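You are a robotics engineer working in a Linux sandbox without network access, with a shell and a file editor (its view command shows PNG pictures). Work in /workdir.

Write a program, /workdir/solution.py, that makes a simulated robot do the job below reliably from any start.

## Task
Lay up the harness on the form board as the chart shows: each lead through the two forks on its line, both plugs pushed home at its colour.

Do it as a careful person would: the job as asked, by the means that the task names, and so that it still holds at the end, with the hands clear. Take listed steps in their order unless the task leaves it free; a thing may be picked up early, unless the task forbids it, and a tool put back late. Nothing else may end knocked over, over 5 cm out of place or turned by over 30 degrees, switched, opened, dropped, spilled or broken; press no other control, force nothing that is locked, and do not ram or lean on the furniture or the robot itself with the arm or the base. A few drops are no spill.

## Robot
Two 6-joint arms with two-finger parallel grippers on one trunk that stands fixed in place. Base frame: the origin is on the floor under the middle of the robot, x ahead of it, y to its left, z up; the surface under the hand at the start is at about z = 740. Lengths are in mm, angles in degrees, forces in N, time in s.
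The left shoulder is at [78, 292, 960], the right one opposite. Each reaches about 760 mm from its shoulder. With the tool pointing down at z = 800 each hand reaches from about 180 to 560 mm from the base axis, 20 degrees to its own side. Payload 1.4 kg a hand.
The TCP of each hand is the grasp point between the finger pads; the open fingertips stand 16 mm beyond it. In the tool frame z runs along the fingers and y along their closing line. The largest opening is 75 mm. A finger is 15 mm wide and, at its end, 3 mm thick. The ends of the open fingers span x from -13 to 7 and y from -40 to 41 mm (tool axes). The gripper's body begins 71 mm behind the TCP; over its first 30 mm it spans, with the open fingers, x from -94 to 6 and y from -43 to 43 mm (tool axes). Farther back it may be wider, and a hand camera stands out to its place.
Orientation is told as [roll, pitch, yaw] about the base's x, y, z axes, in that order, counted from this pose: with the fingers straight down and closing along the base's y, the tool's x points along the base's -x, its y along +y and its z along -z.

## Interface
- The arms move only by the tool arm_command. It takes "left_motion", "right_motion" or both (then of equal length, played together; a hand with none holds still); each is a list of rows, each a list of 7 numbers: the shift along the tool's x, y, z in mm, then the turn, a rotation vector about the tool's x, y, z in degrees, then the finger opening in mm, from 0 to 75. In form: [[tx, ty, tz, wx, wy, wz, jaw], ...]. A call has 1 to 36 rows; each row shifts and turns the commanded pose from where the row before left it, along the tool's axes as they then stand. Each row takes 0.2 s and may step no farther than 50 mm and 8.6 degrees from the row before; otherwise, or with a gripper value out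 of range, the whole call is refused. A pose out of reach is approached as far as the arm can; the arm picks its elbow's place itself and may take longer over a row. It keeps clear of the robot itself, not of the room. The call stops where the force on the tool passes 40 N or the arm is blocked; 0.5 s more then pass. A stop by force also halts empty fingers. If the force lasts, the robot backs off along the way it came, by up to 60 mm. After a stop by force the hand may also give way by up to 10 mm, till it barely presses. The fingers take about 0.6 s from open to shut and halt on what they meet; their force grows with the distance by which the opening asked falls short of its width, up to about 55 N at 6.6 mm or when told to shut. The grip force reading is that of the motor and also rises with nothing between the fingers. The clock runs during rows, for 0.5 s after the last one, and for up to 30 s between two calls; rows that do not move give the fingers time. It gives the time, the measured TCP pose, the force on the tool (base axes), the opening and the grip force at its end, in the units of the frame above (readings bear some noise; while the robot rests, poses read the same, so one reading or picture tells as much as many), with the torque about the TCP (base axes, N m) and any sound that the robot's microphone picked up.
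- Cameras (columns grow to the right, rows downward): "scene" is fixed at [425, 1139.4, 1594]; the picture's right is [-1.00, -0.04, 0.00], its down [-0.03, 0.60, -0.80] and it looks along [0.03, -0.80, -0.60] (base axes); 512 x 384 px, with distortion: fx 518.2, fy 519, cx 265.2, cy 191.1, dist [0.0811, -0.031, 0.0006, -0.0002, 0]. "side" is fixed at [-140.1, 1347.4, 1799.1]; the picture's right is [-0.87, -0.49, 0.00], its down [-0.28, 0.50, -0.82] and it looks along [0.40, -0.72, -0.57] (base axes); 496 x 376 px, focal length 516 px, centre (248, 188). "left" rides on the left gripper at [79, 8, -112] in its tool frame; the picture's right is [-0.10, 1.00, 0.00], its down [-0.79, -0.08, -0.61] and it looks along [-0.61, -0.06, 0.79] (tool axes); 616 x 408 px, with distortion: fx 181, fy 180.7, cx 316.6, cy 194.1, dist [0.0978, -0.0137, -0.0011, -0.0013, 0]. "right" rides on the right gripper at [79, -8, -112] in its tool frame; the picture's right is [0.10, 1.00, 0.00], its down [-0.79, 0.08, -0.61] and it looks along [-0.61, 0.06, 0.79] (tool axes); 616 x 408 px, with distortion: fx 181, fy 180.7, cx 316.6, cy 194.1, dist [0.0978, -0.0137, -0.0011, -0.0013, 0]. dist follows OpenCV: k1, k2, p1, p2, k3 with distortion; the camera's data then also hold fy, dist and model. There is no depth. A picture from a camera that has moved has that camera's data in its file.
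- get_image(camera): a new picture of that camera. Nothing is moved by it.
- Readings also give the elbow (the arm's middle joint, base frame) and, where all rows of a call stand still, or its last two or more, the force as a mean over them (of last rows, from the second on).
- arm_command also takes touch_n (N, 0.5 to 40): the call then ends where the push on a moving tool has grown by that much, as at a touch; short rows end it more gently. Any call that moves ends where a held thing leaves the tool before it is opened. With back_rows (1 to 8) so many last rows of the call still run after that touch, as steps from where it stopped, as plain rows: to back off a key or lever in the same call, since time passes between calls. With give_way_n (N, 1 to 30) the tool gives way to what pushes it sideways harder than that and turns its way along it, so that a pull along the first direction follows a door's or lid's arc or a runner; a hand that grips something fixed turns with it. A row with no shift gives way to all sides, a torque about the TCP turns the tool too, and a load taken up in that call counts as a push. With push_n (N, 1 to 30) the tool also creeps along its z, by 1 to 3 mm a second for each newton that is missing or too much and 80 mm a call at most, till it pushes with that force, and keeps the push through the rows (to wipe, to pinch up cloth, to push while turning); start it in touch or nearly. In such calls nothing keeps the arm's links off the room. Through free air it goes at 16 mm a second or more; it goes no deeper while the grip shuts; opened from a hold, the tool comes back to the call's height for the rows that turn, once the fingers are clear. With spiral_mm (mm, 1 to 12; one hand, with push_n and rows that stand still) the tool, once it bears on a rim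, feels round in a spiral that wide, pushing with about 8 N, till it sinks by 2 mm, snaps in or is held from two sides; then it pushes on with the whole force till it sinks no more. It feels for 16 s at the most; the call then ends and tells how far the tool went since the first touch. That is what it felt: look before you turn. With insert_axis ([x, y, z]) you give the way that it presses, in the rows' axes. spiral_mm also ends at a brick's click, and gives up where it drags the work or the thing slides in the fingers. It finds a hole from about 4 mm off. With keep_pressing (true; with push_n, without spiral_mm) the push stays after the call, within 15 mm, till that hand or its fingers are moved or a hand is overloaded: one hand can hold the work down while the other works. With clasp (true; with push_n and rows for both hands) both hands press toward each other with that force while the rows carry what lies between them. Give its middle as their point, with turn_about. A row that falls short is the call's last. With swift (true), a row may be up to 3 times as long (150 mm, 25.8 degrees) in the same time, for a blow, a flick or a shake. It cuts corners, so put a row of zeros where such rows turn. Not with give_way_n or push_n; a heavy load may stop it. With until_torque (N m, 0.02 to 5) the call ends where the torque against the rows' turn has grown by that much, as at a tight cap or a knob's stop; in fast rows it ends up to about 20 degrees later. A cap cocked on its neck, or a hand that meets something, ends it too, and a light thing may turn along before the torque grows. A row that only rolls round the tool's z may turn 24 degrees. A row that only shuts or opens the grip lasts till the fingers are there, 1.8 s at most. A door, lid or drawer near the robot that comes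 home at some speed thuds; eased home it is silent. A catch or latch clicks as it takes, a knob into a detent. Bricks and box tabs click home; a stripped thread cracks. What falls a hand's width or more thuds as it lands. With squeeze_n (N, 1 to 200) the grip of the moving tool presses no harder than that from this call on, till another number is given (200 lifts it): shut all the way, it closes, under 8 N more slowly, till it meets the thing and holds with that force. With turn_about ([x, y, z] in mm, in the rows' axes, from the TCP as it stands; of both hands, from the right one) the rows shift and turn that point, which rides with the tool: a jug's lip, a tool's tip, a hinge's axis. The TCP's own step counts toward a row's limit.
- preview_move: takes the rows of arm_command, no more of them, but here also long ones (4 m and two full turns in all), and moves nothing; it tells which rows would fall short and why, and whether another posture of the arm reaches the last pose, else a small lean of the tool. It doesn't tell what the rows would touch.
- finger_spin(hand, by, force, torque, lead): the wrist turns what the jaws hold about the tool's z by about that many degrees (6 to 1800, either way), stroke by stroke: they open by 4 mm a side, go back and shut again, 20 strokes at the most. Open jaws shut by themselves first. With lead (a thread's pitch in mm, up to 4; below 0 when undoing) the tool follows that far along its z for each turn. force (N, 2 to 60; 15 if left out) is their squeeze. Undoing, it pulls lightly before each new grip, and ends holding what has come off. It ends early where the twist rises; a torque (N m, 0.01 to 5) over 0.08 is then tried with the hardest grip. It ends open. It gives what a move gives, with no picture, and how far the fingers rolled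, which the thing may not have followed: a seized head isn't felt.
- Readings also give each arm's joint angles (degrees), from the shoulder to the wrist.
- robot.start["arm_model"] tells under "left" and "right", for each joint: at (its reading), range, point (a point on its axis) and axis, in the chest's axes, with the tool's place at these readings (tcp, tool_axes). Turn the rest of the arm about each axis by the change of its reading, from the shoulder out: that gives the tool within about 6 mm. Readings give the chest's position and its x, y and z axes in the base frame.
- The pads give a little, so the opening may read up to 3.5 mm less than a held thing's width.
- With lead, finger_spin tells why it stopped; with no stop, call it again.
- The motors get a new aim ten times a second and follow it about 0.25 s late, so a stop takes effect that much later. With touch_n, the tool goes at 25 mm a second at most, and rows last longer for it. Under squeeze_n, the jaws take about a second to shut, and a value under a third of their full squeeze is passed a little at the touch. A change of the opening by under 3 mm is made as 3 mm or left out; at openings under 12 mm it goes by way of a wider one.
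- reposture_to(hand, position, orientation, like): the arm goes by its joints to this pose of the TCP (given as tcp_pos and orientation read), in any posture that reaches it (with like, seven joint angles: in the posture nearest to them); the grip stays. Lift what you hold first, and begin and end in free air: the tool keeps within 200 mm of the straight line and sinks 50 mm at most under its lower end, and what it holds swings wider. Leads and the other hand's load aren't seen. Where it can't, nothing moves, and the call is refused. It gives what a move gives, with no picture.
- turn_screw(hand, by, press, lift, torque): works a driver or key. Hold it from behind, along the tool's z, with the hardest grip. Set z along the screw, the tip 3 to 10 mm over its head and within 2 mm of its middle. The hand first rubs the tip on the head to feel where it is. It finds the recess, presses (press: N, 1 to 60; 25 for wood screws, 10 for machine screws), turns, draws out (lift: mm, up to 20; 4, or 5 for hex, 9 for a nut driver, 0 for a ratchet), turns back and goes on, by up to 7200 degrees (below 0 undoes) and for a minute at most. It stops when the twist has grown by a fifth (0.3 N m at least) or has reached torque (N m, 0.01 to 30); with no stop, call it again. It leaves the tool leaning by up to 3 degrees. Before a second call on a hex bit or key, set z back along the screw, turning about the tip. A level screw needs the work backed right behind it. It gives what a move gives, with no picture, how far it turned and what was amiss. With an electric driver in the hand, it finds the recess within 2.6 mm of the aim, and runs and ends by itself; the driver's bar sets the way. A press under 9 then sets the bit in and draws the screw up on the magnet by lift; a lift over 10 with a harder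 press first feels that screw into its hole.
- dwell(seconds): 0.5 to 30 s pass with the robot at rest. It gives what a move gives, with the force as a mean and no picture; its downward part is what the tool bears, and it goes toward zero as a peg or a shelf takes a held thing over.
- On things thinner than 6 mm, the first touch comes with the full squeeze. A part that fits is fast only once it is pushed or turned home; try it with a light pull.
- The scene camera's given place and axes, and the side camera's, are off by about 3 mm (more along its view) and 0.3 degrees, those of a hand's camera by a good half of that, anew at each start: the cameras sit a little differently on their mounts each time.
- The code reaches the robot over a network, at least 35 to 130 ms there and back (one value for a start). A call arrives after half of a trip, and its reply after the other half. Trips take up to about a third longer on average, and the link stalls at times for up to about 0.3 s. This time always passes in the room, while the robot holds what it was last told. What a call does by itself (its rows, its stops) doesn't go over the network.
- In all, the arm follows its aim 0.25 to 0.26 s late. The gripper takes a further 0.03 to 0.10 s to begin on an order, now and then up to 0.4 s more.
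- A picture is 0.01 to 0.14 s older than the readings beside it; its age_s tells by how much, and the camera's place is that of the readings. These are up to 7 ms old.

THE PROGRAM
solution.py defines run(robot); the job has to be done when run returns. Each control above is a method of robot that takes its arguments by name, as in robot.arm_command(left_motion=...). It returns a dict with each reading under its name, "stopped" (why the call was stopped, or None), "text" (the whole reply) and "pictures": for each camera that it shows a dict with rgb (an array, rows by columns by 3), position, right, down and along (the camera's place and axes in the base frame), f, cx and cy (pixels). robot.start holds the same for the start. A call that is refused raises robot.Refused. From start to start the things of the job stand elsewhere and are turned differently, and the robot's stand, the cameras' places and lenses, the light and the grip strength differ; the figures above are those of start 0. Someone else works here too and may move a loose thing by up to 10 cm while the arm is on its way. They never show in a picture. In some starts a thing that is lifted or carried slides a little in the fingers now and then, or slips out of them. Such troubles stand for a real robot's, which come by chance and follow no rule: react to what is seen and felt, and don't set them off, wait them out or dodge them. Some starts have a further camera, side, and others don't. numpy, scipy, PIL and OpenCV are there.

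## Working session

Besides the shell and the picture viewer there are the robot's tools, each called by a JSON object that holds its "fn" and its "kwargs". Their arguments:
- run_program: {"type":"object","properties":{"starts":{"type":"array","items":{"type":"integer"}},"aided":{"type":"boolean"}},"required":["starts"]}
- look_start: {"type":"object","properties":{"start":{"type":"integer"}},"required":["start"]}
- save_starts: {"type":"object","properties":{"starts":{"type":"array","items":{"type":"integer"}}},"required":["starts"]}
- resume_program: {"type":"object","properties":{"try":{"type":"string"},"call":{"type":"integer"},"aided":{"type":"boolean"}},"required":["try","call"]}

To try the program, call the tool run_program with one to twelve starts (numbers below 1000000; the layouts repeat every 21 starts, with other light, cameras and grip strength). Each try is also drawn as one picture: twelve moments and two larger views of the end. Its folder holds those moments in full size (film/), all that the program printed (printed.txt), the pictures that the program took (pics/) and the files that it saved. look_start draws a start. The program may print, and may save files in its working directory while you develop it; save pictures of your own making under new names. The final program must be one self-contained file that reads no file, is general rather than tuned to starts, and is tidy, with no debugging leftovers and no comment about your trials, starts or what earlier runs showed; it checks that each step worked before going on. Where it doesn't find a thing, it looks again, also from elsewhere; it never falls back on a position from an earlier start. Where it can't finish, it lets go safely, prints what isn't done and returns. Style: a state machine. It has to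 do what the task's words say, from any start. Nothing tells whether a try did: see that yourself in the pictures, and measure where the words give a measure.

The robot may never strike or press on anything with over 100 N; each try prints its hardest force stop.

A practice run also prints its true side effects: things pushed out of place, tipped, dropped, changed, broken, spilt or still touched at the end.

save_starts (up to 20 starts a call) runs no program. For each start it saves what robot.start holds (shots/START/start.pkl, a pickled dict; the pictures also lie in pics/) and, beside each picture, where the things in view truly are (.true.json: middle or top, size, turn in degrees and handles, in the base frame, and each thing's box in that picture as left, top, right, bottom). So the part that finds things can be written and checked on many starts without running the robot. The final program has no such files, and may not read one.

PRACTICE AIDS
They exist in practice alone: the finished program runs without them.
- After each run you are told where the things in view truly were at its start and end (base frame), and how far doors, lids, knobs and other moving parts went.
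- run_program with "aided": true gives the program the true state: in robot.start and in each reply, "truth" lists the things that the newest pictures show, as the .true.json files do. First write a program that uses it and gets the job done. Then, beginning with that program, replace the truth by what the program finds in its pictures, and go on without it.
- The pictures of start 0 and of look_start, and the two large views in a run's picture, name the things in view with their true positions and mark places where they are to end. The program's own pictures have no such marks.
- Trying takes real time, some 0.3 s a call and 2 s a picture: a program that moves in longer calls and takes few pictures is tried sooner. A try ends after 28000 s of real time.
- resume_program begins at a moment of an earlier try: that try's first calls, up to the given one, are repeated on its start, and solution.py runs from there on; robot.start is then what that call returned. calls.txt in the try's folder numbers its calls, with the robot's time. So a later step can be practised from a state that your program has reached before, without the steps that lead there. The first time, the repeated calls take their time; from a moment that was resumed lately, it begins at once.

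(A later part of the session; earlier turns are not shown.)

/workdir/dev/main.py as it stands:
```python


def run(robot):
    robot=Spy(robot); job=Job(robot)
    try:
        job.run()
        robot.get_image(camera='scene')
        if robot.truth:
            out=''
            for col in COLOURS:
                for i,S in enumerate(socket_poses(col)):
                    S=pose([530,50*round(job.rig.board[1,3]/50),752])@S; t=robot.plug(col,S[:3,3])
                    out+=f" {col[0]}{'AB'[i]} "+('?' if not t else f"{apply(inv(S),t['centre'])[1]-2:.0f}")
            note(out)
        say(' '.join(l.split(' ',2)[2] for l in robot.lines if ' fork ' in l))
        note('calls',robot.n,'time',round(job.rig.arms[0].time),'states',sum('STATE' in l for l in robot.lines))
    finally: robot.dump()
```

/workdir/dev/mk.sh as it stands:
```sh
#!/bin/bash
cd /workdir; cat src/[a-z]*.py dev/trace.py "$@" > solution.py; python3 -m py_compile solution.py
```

```bash
cd /workdir; cat src/h_*.py
```

```text
# ---------------------------------------------------------------- the job, as a state machine

# How far before the board's middle a lead is laid out, and how far apart the hands keep.
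LANE, HAND_GAP = 145.0, 250.0
STEPS_PER_LEAD = 36


class Setback(Exception):
    """A carrying move was stopped, or a plug is no longer held."""


class Job:
    """Each state is a method that does its step, checks it and returns the next state."""

    def __init__(self, robot):
        self.rig = Rig(robot)
        self.leads, self.waiting, self.routed, self.done = {}, [], set(), set()
        self.colour, self.ends, self.steps, self.swapped = None, [], 0, False

    def run(self):
        state = self.find_the_board
        while state:
            trace("STATE", None, state.__name__, self.colour)
            self.steps += 1
            try:
                state = state()
            except (Setback, self.rig.robot.Refused):
                state = self.take_stock
            if self.steps > STEPS_PER_LEAD and state != self.next_lead:
                state, self.steps = self.give_up_lead, 0

    # ---- helpers

    def those(self, state):
        return [end for end in self.ends if end.state == state]

    def carry(self, *stages, stride):
        if not self.rig.move(*stages, stride=stride):
            raise Setback

    def check_holds(self):
        if not all([end.check_hold() for end in self.those(HELD)]):
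            raise Setback

    def lane_spot(self, end, out):
        """Where a plug lies in front of the board, so far out to its hand's side."""
        middle = np.array([self.rig.board[0, 3] - LANE, 0, TABLE_HEIGHT + BODY_HALF[2]])
        return facing(middle + out * end.arm.outward, end.arm.outward)

    def put_down(self, spots):
        """Lowers the held plugs to their spots and lets go of those that want a better grip."""
        self.carry({end.arm: end.eased(shifted(spot, 16 * Z), 25) for end, spot in spots.items()}, stride=20)
        for end, spot in spots.items():
            if not end.square:
                self.carry({end.arm: end.eased(shifted(spot, 1.5 * Z), 25)}, stride=6)
                end.let_go()
                end.state, end.lying, end.misses = LOOSE, spot, 0

    def aloft(self):
        """How high over the board the lower of the held plugs is."""
        return min(end.plug[2, 3] for end in self.those(HELD)) - self.rig.board[2, 3]

    def lookouts(self):
        """Pairs of poses from which the hands survey the table on both sides of the board."""
        for x, y, lean in ((400, 330, 0), (540, 380, 25), (520, 230, 25), (420, 500, 0), (540, 500, 30)):
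            yield {arm: pose(np.array([x, 0, 930]) + y * arm.outward,
                             turn(-lean * Y) @ turn(-90 * arm.outward[1] * Z) @ DOWN) for arm in self.rig.arms}

    # ---- states

    def find_the_board(self):
        rig = self.rig
        views = {name: View(rig.robot.start["pictures"][name]) for name in rig.fixed}
        for lookout in (*self.lookouts(), None):
            boards = {name: find_board(view) for name, view in views.items()}
            found = [board for board in boards.values() if board is not None]
            if found or not lookout:
                break
            rig.move(lookout)
            views = {name: rig.picture(name) for name in rig.fixed}
        if not found:
            return self.finish
        x, y = np.mean([board[:2, 3] for board in found], 0)
        yaw = np.mean([turn_of(board[:3, :3])[2] for board in found])
        rig.board = pose((x, y, TABLE_HEIGHT + BOARD_THICKNESS), turn(yaw * Z))
        for name, board in boards.items():
            if board is not None:
                rig.fixed[name] = rig.board @ inv(board) @ views[name].camera
        return self.calibrate

    def calibrate(self):
        """Finds how each camera sits on its hand, by the fingertips, and each arm's error, by the board."""
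        rig = self.rig
        views, tips = {arm: [] for arm in rig.arms}, {}
        for count, (x, y) in enumerate(((-150, 150), (-110, 175), (-135, 200), (-95, 155), (-165, 185))):
            rig.move({arm: rig.board @ pose(np.array([x, 0, 125]) + y * arm.outward, turn(-15 * Y) @ DOWN)
                      for arm in rig.arms})
            for arm in rig.arms:
                views[arm].append(rig.shoot(arm))
                tips[arm] = fingertips(views[arm], arm.mount, WIDEST)
            if count > 0 and all(tip is not None for tip in tips.values()):
                break
        for arm in rig.arms:
            if tips[arm] is not None:
                arm.mount = shifted(arm.mount, np.clip(TIPS_SEEN - tips[arm], -7, 7))
            for view in views[arm]:
                rig.place(arm, view)
            trace("tips", None, tips[arm], [view.counts for view in views[arm]])
        return self.survey

    def survey(self):
        """Looks along both sides of the board to see in which order the leads come free.

        Each lead has a second turn, in which it is checked once more or tried again."""
        rig, views = self.rig, []
        for x, y in ((-130, 120), (-130, -120), (130, -120), (130, 120)):
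            points = {arm: apply(rig.board, (x, y, 110) + 170 * arm.outward) for arm in rig.arms}
            rig.move({arm: reaching(arm, within_reach(arm, point)) for arm, point in points.items()})
            views += [rig.look(arm) for arm in rig.arms]
        rig.move(next(self.lookouts()))
        self.waiting = 2 * laying_order(views, rig.board)
        self.leads = {colour: [End(rig, colour, index) for index in (0, 1)] for colour in COLOURS}
        return self.next_lead

    def next_lead(self):
        if not self.waiting:
            return self.finish
        self.colour, self.steps, self.swapped = self.waiting.pop(0), 0, False
        self.ends = self.leads[self.colour]
        for end in self.ends:
            end.lying, end.misses = None, 0
        return self.inspect_plugs if self.those(SEATED) else self.locate

    def locate(self):
        """Looks for the loose plugs whose places aren't known, from more and more places."""
        rig = self.rig
        missing = [end for end in self.those(LOOSE) if end.lying is None]
        if not missing:
            return self.pick
        known = [end.plug for end in self.ends if end not in missing]
        free = [end.arm for end in self.those(LOOSE)]
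        sightings = []
        for lookout in (None, *self.lookouts()):
            if lookout:
                for arm in free:
                    rig.travel(arm, lookout[arm])
            for view in [rig.overview(name) for name in rig.fixed] + [rig.look(arm) for arm in free]:
                sightings.append(find_plugs(view, rig.board, self.colour))
            plugs = likeliest_plugs(sightings, known, LEAD_LENGTH[self.colour])
            if plugs:
                for end, plug in zip(missing, sorted(plugs, key=lambda p: -p[1, 3])):
                    end.lying = plug
                    trace("found", end, plug[:3, 3], turn_of(plug[:3, :3])[2].round())
                return self.pick
        return self.hoist if self.those(HELD) else self.give_up_lead

    def pick(self):
        """Takes the loose plugs, the easier first, each in its hand.

        If neither hand can take its plug, they try each other's."""
        first, second = self.ends
        plans = {end: end.plan() for end in self.those(LOOSE)}
        for end in sorted(plans, key=lambda end: plans[end][0]):
            _, grip, square = plans[end]
            if self.those(HELD) and first.plug[1, 3] - second.plug[1, 3] < HAND_GAP:
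                break
            trace("plan", end, square, grip is not None and rt(grip))
            end.berth = end.lying if square else None
            if grip is not None and end.misses < (2 if self.those(HELD) and not square else 4) and not end.pick(grip, square):
                end.misses += 1
                return self.pick if end.lying is not None else self.locate
        if self.those(HELD):
            return self.hoist if self.those(LOOSE) else self.lift
        if self.swapped:
            return self.give_up_lead
        self.rig.park(*self.rig.arms)
        first.lying, second.lying, first.misses, second.misses, self.swapped = second.lying, first.lying, 1, 1, True
        return self.pick

    def hoist(self):
        """Lifts the lead by its one held plug till it hangs free, and pays it out in front of the board."""
        (held,), (free,) = self.those(HELD), self.those(LOOSE)
        rig, arm, length = self.rig, held.arm, LEAD_LENGTH[self.colour]
        rig.park(free.arm)
        start = arm.tool[:3, 3] + 90 * Z
        foot = start - length / 2 * arm.outward if free.lying is None else free.lying[:3, 3]
        hanging, clear = TABLE_HEIGHT + length - 10, TABLE_HEIGHT + length + 90
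        over = within_reach(arm, np.r_[foot[:2], hanging])
        landing = self.lane_spot(held, 130 - length / 2)[:3, 3] * (1, 1, 0) + 15 * X
        rise = [start + (over - start) * (1 - np.cos(a), 1 - np.cos(a), np.sin(a)) for a in np.radians((25, 50, 70, 90))]
        self.carry({arm: shifted(arm.tool, 40 * Z)}, *[{arm: reaching(arm, point)} for point in rise], stride=18)
        trace("hang", held)
        self.carry(*[{arm: reaching(arm, point)} for point in (within_reach(arm, np.r_[over[:2], clear]), landing + clear * Z)], stride=10)
        trace("hang", held)
        self.check_holds()
        spot = self.lane_spot(held, 100 + length / 2)
        touch, low = landing + hanging * Z, spot[:3, 3] + 120 * Z
        self.carry(*[{arm: reaching(arm, touch + (low - touch) * share)} for share in np.linspace(0, 1, 6)], stride=14)
        self.check_holds()
        free.lying, free.misses = None, 0
        self.put_down({held: spot})
        return self.locate

    def lift(self):
        """Raises both plugs till the lead between them hangs above the forks."""
        span = norm((self.ends[0].plug - self.ends[1].plug)[:2, 3])
        sag = np.sqrt(max(0, LEAD_LENGTH[self.colour] ** 2 - span ** 2)) / 2
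        height = self.rig.board[2, 3] + np.clip(sag + 30, 135, 260)
        self.routed.discard(self.colour)
        self.carry({end.arm: shifted(end.arm.tool, 30 * Z) for end in self.ends},
                   {end.arm: end.eased(shifted(end.plug, (height - end.plug[2, 3]) * Z)) for end in self.ends}, stride=20)
        self.check_holds()
        for end in self.ends:
            end.square = end.square and end.sits_square()
        return self.lay if all(end.square for end in self.ends) else self.set_down

    def set_down(self):
        """Lays the lead out where its plugs can be gripped squarely: back where it lay, or in front of the board."""
        length, spots = LEAD_LENGTH[self.colour], {end: end.berth for end in self.ends}
        first, second = spots.values()
        if first is None or second is None or abs(norm((first - second)[:3, 3]) - length + 20) > 30:
            spots = {end: self.lane_spot(end, length / 2 - 10) for end in self.ends}
        self.carry({end.arm: end.eased(shifted(spots[end], (self.aloft() + 5) * Z)) for end in self.ends}, stride=25)
        self.check_holds()
        self.put_down(spots)
        return self.pick

    def lay(self):
        """Lowers the lead, held by both plugs, into its two forks, and brings the first plug before its socket.

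        The second plug swings round its fork at full stretch, so that no slack drapes over another socket."""
        board, (first, second) = self.rig.board, self.ends
        places = {end: board @ laying_poses(self.colour)[end.index] for end in self.ends}

        def over(height):
            return {end.arm: end.eased(shifted(places[end], height * Z)) for end in self.ends}

        self.carry(over(max(85, self.aloft() - 50)), over(85), stride=25)
        self.check_holds()
        self.carry(over(75), over(0), stride=12)
        fork = apply(board, np.r_[FORKS[LINES[self.colour][1]], 0])
        laid, way = (places[second][:3, 3] - fork) * (1, 1, 0), unit((second.socket[:3, 3] - fork) * (1, 1, 0))

        def stretched(length, way):
            return second.eased(facing(fork + length * way + 58 * Z, way))

        used = norm(apply(inv(board), first.socket[:3, 3])[:2] - FORKS[0]) + norm(FORKS[1] - FORKS[0]) + 15
        self.carry({second.arm: stretched(norm(laid) + 4, unit(unit(laid) + way))}, {second.arm: stretched(norm(laid) + 4, way)},
                   {first.arm: first.tool_for(shifted(first.before_socket(18), 22 * Z)),
                    second.arm: stretched(LEAD_LENGTH[self.colour] - used, way)}, stride=10)
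        return self.plug_in

    def plug_in(self):
        """Brings the next held plug before its socket and pushes it home."""
        end = self.those(HELD)[0]
        self.carry({end.arm: end.tool_for(shifted(end.before_socket(18), (22, 32)[end.index] * Z))},
                   {end.arm: end.tool_for(end.before_socket(18))}, stride=10)
        for _ in range(3):
            if not end.check_hold():
                break
            if end.insert():
                return self.plug_in if self.those(HELD) else self.release
        end.square = False
        return self.take_stock

    def release(self):
        for end in self.those(HOME):
            end.let_go()
            end.state = SEATED
        return self.inspect_plugs

    def inspect_plugs(self):
        """Looks whether both plugs sit home; one that doesn't is drawn out and plugged in anew."""
        faulty = [end for end in self.ends if end.state != SEATED or not end.sits_home()]
        if not faulty:
            return self.next_lead if self.colour in self.done else self.inspect_forks
        self.done.discard(self.colour)
        for end in faulty:
            if end.state == SEATED:
                end.take_back()
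        return self.plug_in if all(end.state == HELD for end in faulty) else self.take_stock

    def inspect_forks(self):
        """Looks from several places whether the lead runs through both its forks."""
        rig, arm, views = self.rig, self.rig.arms[0], []
        if self.colour not in self.routed:
            rig.park(rig.arms[1])
            for x, y in ((-60, 90), (30, 90), (45, -40), (-55, -40)):
                rig.travel(arm, reaching(arm, apply(rig.board, (x, y, 100))))
                views.append(rig.look(arm))
                trace("survey", self.ends[0], views[-1], self.ends[0].socket, 0.0)
            rig.park(arm)
            if any([misses_fork(views, rig.board, self.colour, fork) for fork in FORKS[[0, LINES[self.colour][1]]]]):
                return self.take_stock
        self.routed.add(self.colour)
        self.done.add(self.colour)
        return self.next_lead

    def take_stock(self):
        """After a setback, sees what the hands still hold, frees the plugs from their sockets and starts afresh."""
        for end in self.those(HOME):
            end.unplug()
        for end in self.those(HELD):
            end.check_hold()
        for end in self.those(LOOSE):
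            end.let_go()
            end.lying, end.misses = None, 0
        for end in self.those(SEATED):
            end.take_back()
        return self.give_up_lead if self.those(SEATED) else self.locate if self.those(LOOSE) else self.lift

    def give_up_lead(self):
        """Lets go of the lead; what hangs free of the board is laid down in front of it first."""
        if self.those(HELD) and self.aloft() > 70:
            for end in self.ends:
                end.square = False
            with contextlib.suppress(Setback):
                self.put_down({end: self.lane_spot(end, LEAD_LENGTH[self.colour] / 2 - 10) for end in self.those(HELD)})
        for end in self.those(HELD) + self.those(HOME):
            end.let_go()
            end.state = SEATED if end.state == HOME else LOOSE
        self.rig.park(*self.rig.arms)
        return self.next_lead

    def finish(self):
        if self.leads:
            self.rig.park(*self.rig.arms)
        for colour in COLOURS:
            if colour not in self.done:
                print(f"Not done: the {colour} lead.")


def run(robot):
    Job(robot).run()
```

```bash
cd /workdir; ls runs | tail -12; ls runs/043_start11 runs/043_start11/film; cat dev/chartx.py; cat dev/e32.py
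```

```text
040_start7
041_start10
041_start13
041_start17
041_start2
041_start4
041_start6
041_start7
042_start11
042_start14
043_start11
043_start14
runs/043_start11:
calls.txt
ev.pkl
film
film.png
log.pkl
pics
printed.txt
solution.py
trace.txt

runs/043_start11/film:
00_0s.png
01_11s.png
02_17s.png
03_28s.png
04_40s.png
05_55s.png
06_57s.png
07_62s.png
08_67s.png
09_74s.png
10_80s.png
11_83s.png


def things(robot,name):
    T=(robot.truth['things'] if isinstance(robot.truth,dict) else robot.truth) or []
    return [t for t in T if name in t['name']]
def status(robot,job,tag,arm):
    job.rig.look(arm); c=things(robot,'chart'); P=things(robot,job.colour+' plug')
    note(robot.n,tag,[(t['centre'],t['yaw'],t['tilt']) for t in c],[t['centre'] for t in P])
    return c[0] if c else None
def prepare(robot):
    job=Job(robot); rig=job.rig
    job.find_the_board(); job.calibrate(); rig.move(next(job.lookouts()))
    robot.get_image(camera='scene')
    eleven=max(t['centre'][0] for t in things(robot,'blue plug'))>700
    chart=dict(centre=[854,-58,830],yaw=-78) if eleven else dict(centre=[895,72,830],yaw=-106)
    job.colour='blue' if eleven else 'yellow'
    job.ends=[End(rig,job.colour,i) for i in (0,1)]
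    near,far=job.ends if eleven else job.ends[::-1]
    f=turn(chart['yaw']*Z)@X; f=f*np.sign(f@near.arm.outward); n=np.cross(Z,f); n*=-np.sign(n[0])
    corner=np.array(chart['centre'])+210*f+71*n; corner[2]=743
    job.locate()
    return job,rig,chart,near,far,f,n,corner
def grab(job,end):
    for _ in range(4):
        plan=plan_grip(end.arm,job.rig.board,end.lying); say('plan',plan and rt(plan[1]))
        if not plan: return False
        if end.pick(plan[1],False): return True
        if end.lying is None: job.locate()
def chart_frame(c,near):
    f=turn(c['yaw']*Z)@X; f=f*np.sign(f@near.arm.outward); n=np.cross(Z,f); n*=-np.sign(n[0])
    corner=np.array(c['centre'])+210*f+71*n; corner[2]=740
    return corner,f,n
def skim(arm,board,point,need=3):
    for up in range(0,120,5):
        tool=max((t@pose(-FINGERTIP*Z) for t in leanings(arm,point+up*Z)),key=lambda t:min(room(arm,board,t),need+4))
        if room(arm,board,tool)>=need: break
    return tool
def run(robot):
    robot=Spy(robot)
    try:
        job,rig,chart,near,far,f,n,corner=prepare(robot)
        board=rig.board; corner[2]=740; c=80 if job.colour=='blue' else 28
        if not (grab(job,far) and grab(job,near)): note('no pick'); return
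        note('MARK',robot.n,'w',near.arm.width,far.arm.width)
        boot=apply(near.plug,BOOT); ell=norm((boot-corner)[:2]); entry=corner-c*f
        L=norm((apply(far.plug,BOOT)-entry)[:2]); note('ell',ell,'L',L)
        d=unit(n-0.2*f)
        def farat(s,way=d): return reaching(far.arm,entry+np.sqrt(s*s-140**2)*way+140*Z)
        ok=rig.move({far.arm:shifted(far.arm.tool,40*Z)},{far.arm:farat(L-40,unit(-f+0.3*n))},{far.arm:farat(L-40,unit(n-f))},{far.arm:farat(L-40)},stride=20)
        status(robot,job,f'far {ok}',far.arm)
        b=min(c,ell-35)
        for out in range(0,80,5):
            tip=corner-b*f+out*n+22*Z; tool=skim(near.arm,board,tip,1)
            if apply(tool,FINGERTIP*Z)[2]<775: break
        note('tip',out,apply(tool,FINGERTIP*Z),tool[:3,2])
        ok=rig.move({near.arm:shifted(near.arm.tool,12*Z)},{near.arm:skim(near.arm,board,corner+55*f+40*n+30*Z)},{near.arm:skim(near.arm,board,corner+(out+35)*n+30*Z)},{near.arm:tool},stride=8)
        status(robot,job,f'near {ok} {apply(near.arm.tool,FINGERTIP*Z)}',near.arm); robot.get_image(camera='scene')
        s=L-40
        for step in (30,20,20,20,20,20,20,20,30,30):
            s+=step
            ok=rig.move({far.arm:farat(s)},stride=5,touching=True)
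            ch=status(robot,job,f'{s-L:.0f} {ok} w{near.arm.width} {far.arm.width} lag {(near.arm.command-near.arm.read)[:3,3]} {(far.arm.command-far.arm.read)[:3,3]}',near.arm)
            robot.get_image(camera='scene')
            if not ok or far.arm.width<2 or ch and (ch['tilt']>10 or abs(ch['yaw']-chart['yaw'])>35): break
    finally: robot.dump()
```

View /workdir/runs/043_start11/film.png

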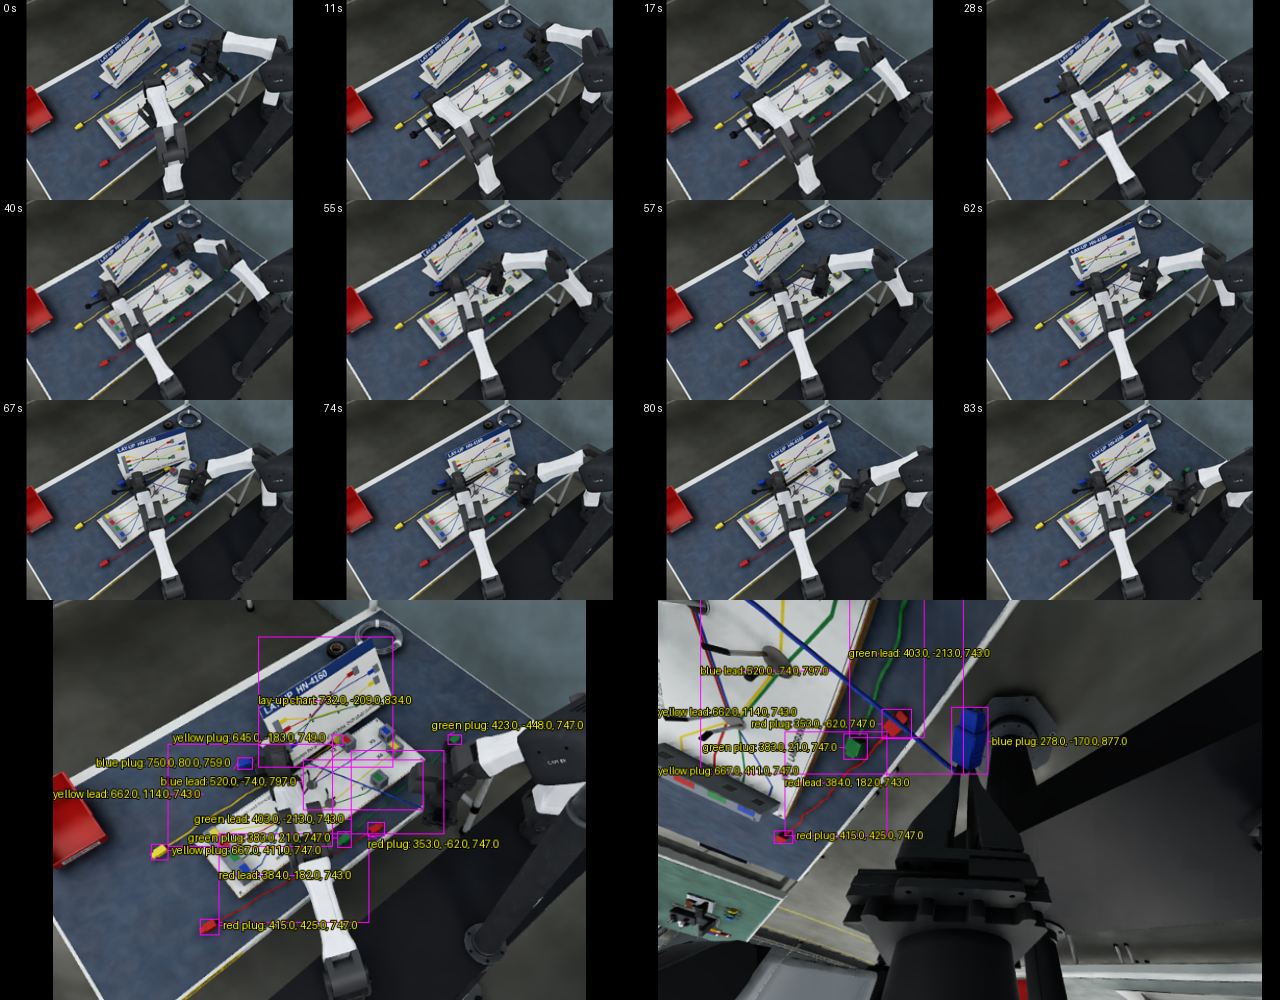

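```bash
cd /workdir; cat runs/043_start11/printed.txt | cut -c1-260; ls runs/043_start11/pics | tail -40 | grep png | tr '\n' ' '; cat dev/ims.py
```

```text
MARK 35 w 5.6 7.0
ell 102.27758688026259 L 401.8106295225606
37 far True [([854.0, -58.0, 830.0], -78.0, 0)] [[784.0, 246.0, 748.0], [466.0, -103.0, 864.0]]
tip 0 [754.9  66.8 762. ] [ 0.8 -0.3 -0.5]
39 near True [751.7  74.4 754.3] [([874.0, -96.0, 830.0], -79.0, 0)] [[752.0, 106.0, 755.0], [466.0, -102.0, 864.0]]
42 -10 True w5.6 7.0 lag [ 1.4 -7.2 -0.1] [-10.8  -2.1   3.1] [([871.0, -98.0, 830.0], -79.0, 0)] [[752.0, 105.0, 756.0], [446.0, -106.0, 867.0]]
45 10 True w5.6 7.0 lag [ 2.  -5.2 -0.5] [-14.   -4.    2.3] [([841.0, -115.0, 830.0], -87.0, 0)] [[751.0, 103.0, 756.0], [430.0, -113.0, 867.0]]
48 30 True w5.6 7.0 lag [ 2.2 -3.  -0.6] [-15.   -4.7   1.1] [([802.0, -132.0, 830.0], -98.0, 0)] [[751.0, 100.0, 756.0], [412.0, -120.0, 868.0]]
51 50 True w5.6 7.0 lag [ 2.8 -0.8 -0.7] [-20.   -9.8  -0.2] [([765.0, -146.0, 830.0], -107.0, 0)] [[750.0, 95.0, 756.0], [397.0, -125.0, 869.0]]
54 70 True w5.6 7.0 lag [ 4.3  5.4 -0.2] [-25.4 -13.3  -1.5] [([759.0, -159.0, 830.0], -106.0, 1)] [[748.0, 88.0, 755.0], [383.0, -129.0, 871.0]]
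57 90 True w5.6 7.0 lag [ 6.6 11.9  0. ] [-32.2 -17.3  -3.8] [([752.0, -178.0, 830.0], -106.0, 1)] [[746.0, 80.0, 755.0], [372.0, -135.0, 873.0]]
60 110 True w5.6 7.0 lag [4.9 7.3 0.1] [-10.8  -5.9   0.6] [([727.0, -189.0, 830.0], -96.0, 0)] [[748.0, 85.0, 755.0], [329.0, -155.0, 868.0]]
63 130 True w5.6 7.0 lag [4.7 7.3 0. ] [-23.2 -14.4  -5.1] [([727.0, -189.0, 830.0], -96.0, 0)] [[748.0, 85.0, 755.0], [324.0, -154.0, 874.0]]
66 160 True w5.6 7.0 lag [ 3.4  7.6 -2.2] [-21.8 -14.7  -5.1] [([729.0, -203.0, 832.0], -90.0, 2)] [[749.0, 85.0, 757.0], [294.0, -166.0, 873.0]]
69 190 True w5.6 7.0 lag [ 3.3 12.5 -3.9] [-31.8 -22.9  -8.9] [([732.0, -209.0, 834.0], -89.0, 4)] [[750.0, 80.0, 759.0], [278.0, -170.0, 877.0]]
real 231
050_left.png 051_scene.png 053_left.png 054_scene.png 056_left.png 057_scene.png 059_left.png 060_scene.png 062_left.png 063_scene.png 065_left.png 066_scene.png 068_left.png 069_scene.png 071_left.png 072_scene.png 074_left.png 075_scene.png 077_left.png 078_scene.png exec(open('/workdir/dev/lib.py').read())
d=sys.argv[1]; M=picmap(d); ims=[]; z=float(sys.argv[2])
for n in sys.argv[3:]:
    n=min(M,key=lambda k:abs(k-int(n))); im=np.array(Image.open(M[n]).convert('RGB')); im=cv2.resize(im,(int(616*z),int(408*z)),interpolation=cv2.INTER_CUBIC)
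    cv2.putText(im,str(n),(5,20),0,0.7,(255,0,255),2); ims.append(im)
save(tile(ims,max(1,int(1900/616/z))),'/workdir/tmp/m.png')
```

```bash
cd /workdir; python3 dev/ims.py runs/043_start11 1.5 39 51 60 69
```

```text
Traceback (most recent call last):
  File "/workdir/dev/ims.py", line 2, in <module>
    d=sys.argv[1]; M=picmap(d); ims=[]; z=float(sys.argv[2])
                     ~~~~~~^^^
  File "<string>", line 21, in picmap
FileNotFoundError: [Errno 2] No such file or directory: '/workdir/runs/runs/043_start11/log.pkl'
```

View /workdir/tmp/m.png

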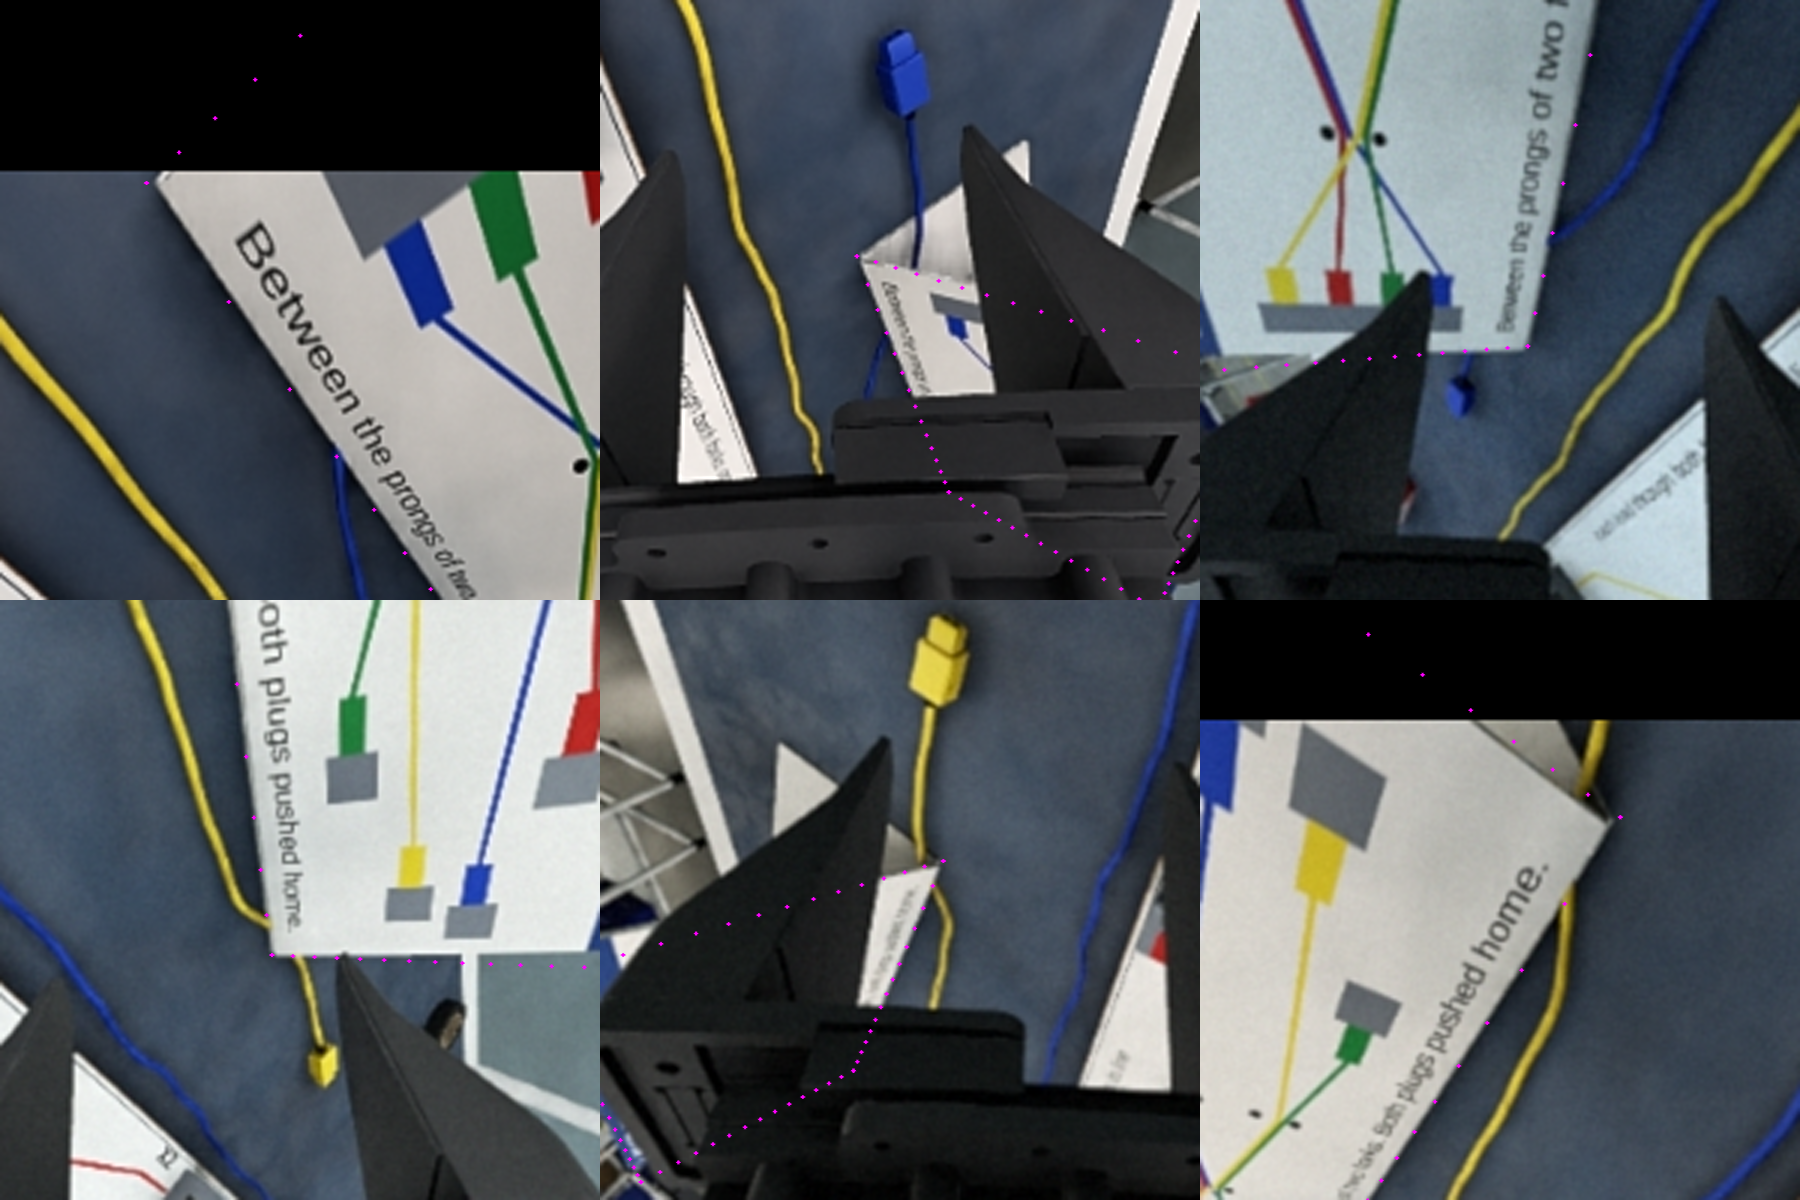

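```bash
cd /workdir; python3 dev/ims.py 043_start11 1.5 39 51 60 69
```

```text
(no output)
```

View /workdir/tmp/m.png

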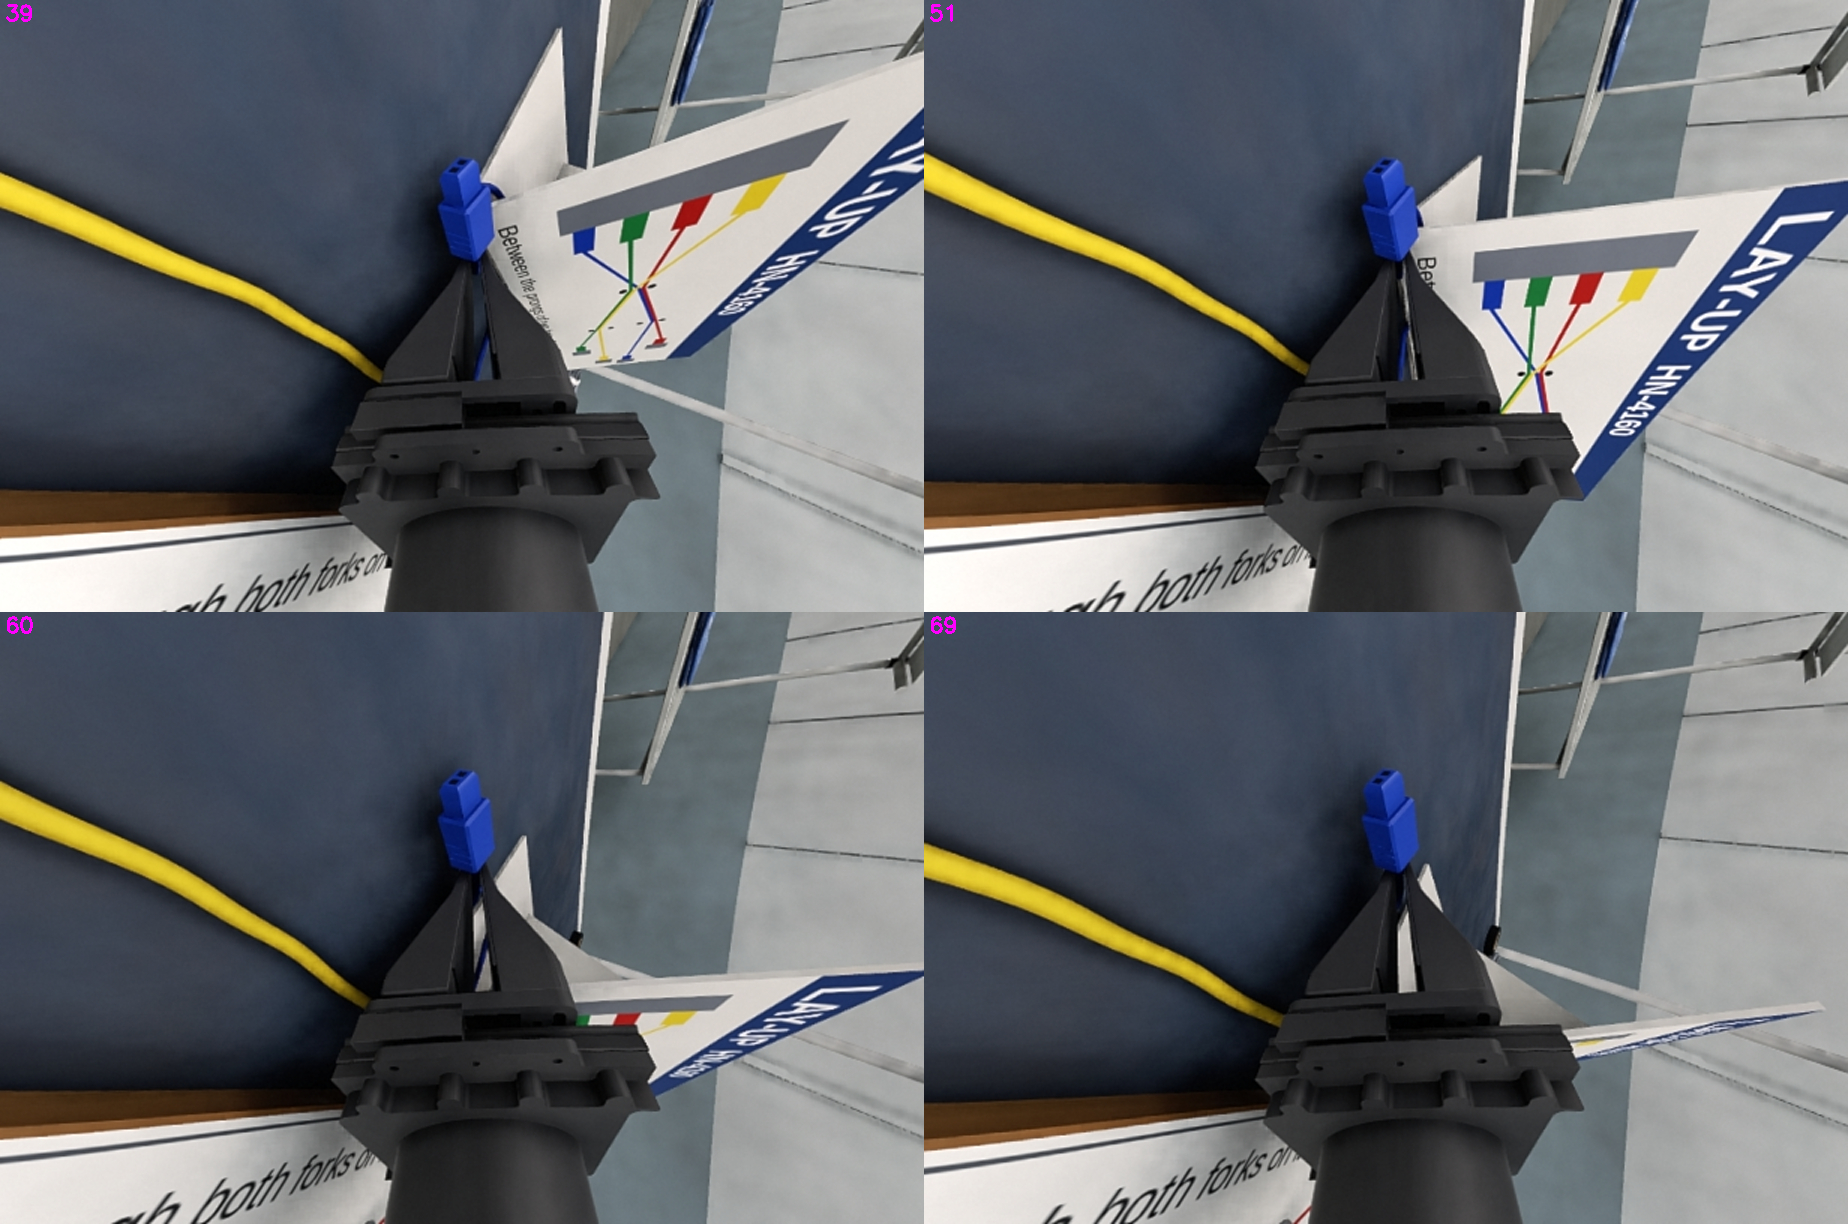

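```bash
cd /workdir; bash dev/mk.sh dev/main.py
```

```text
(no output)
```

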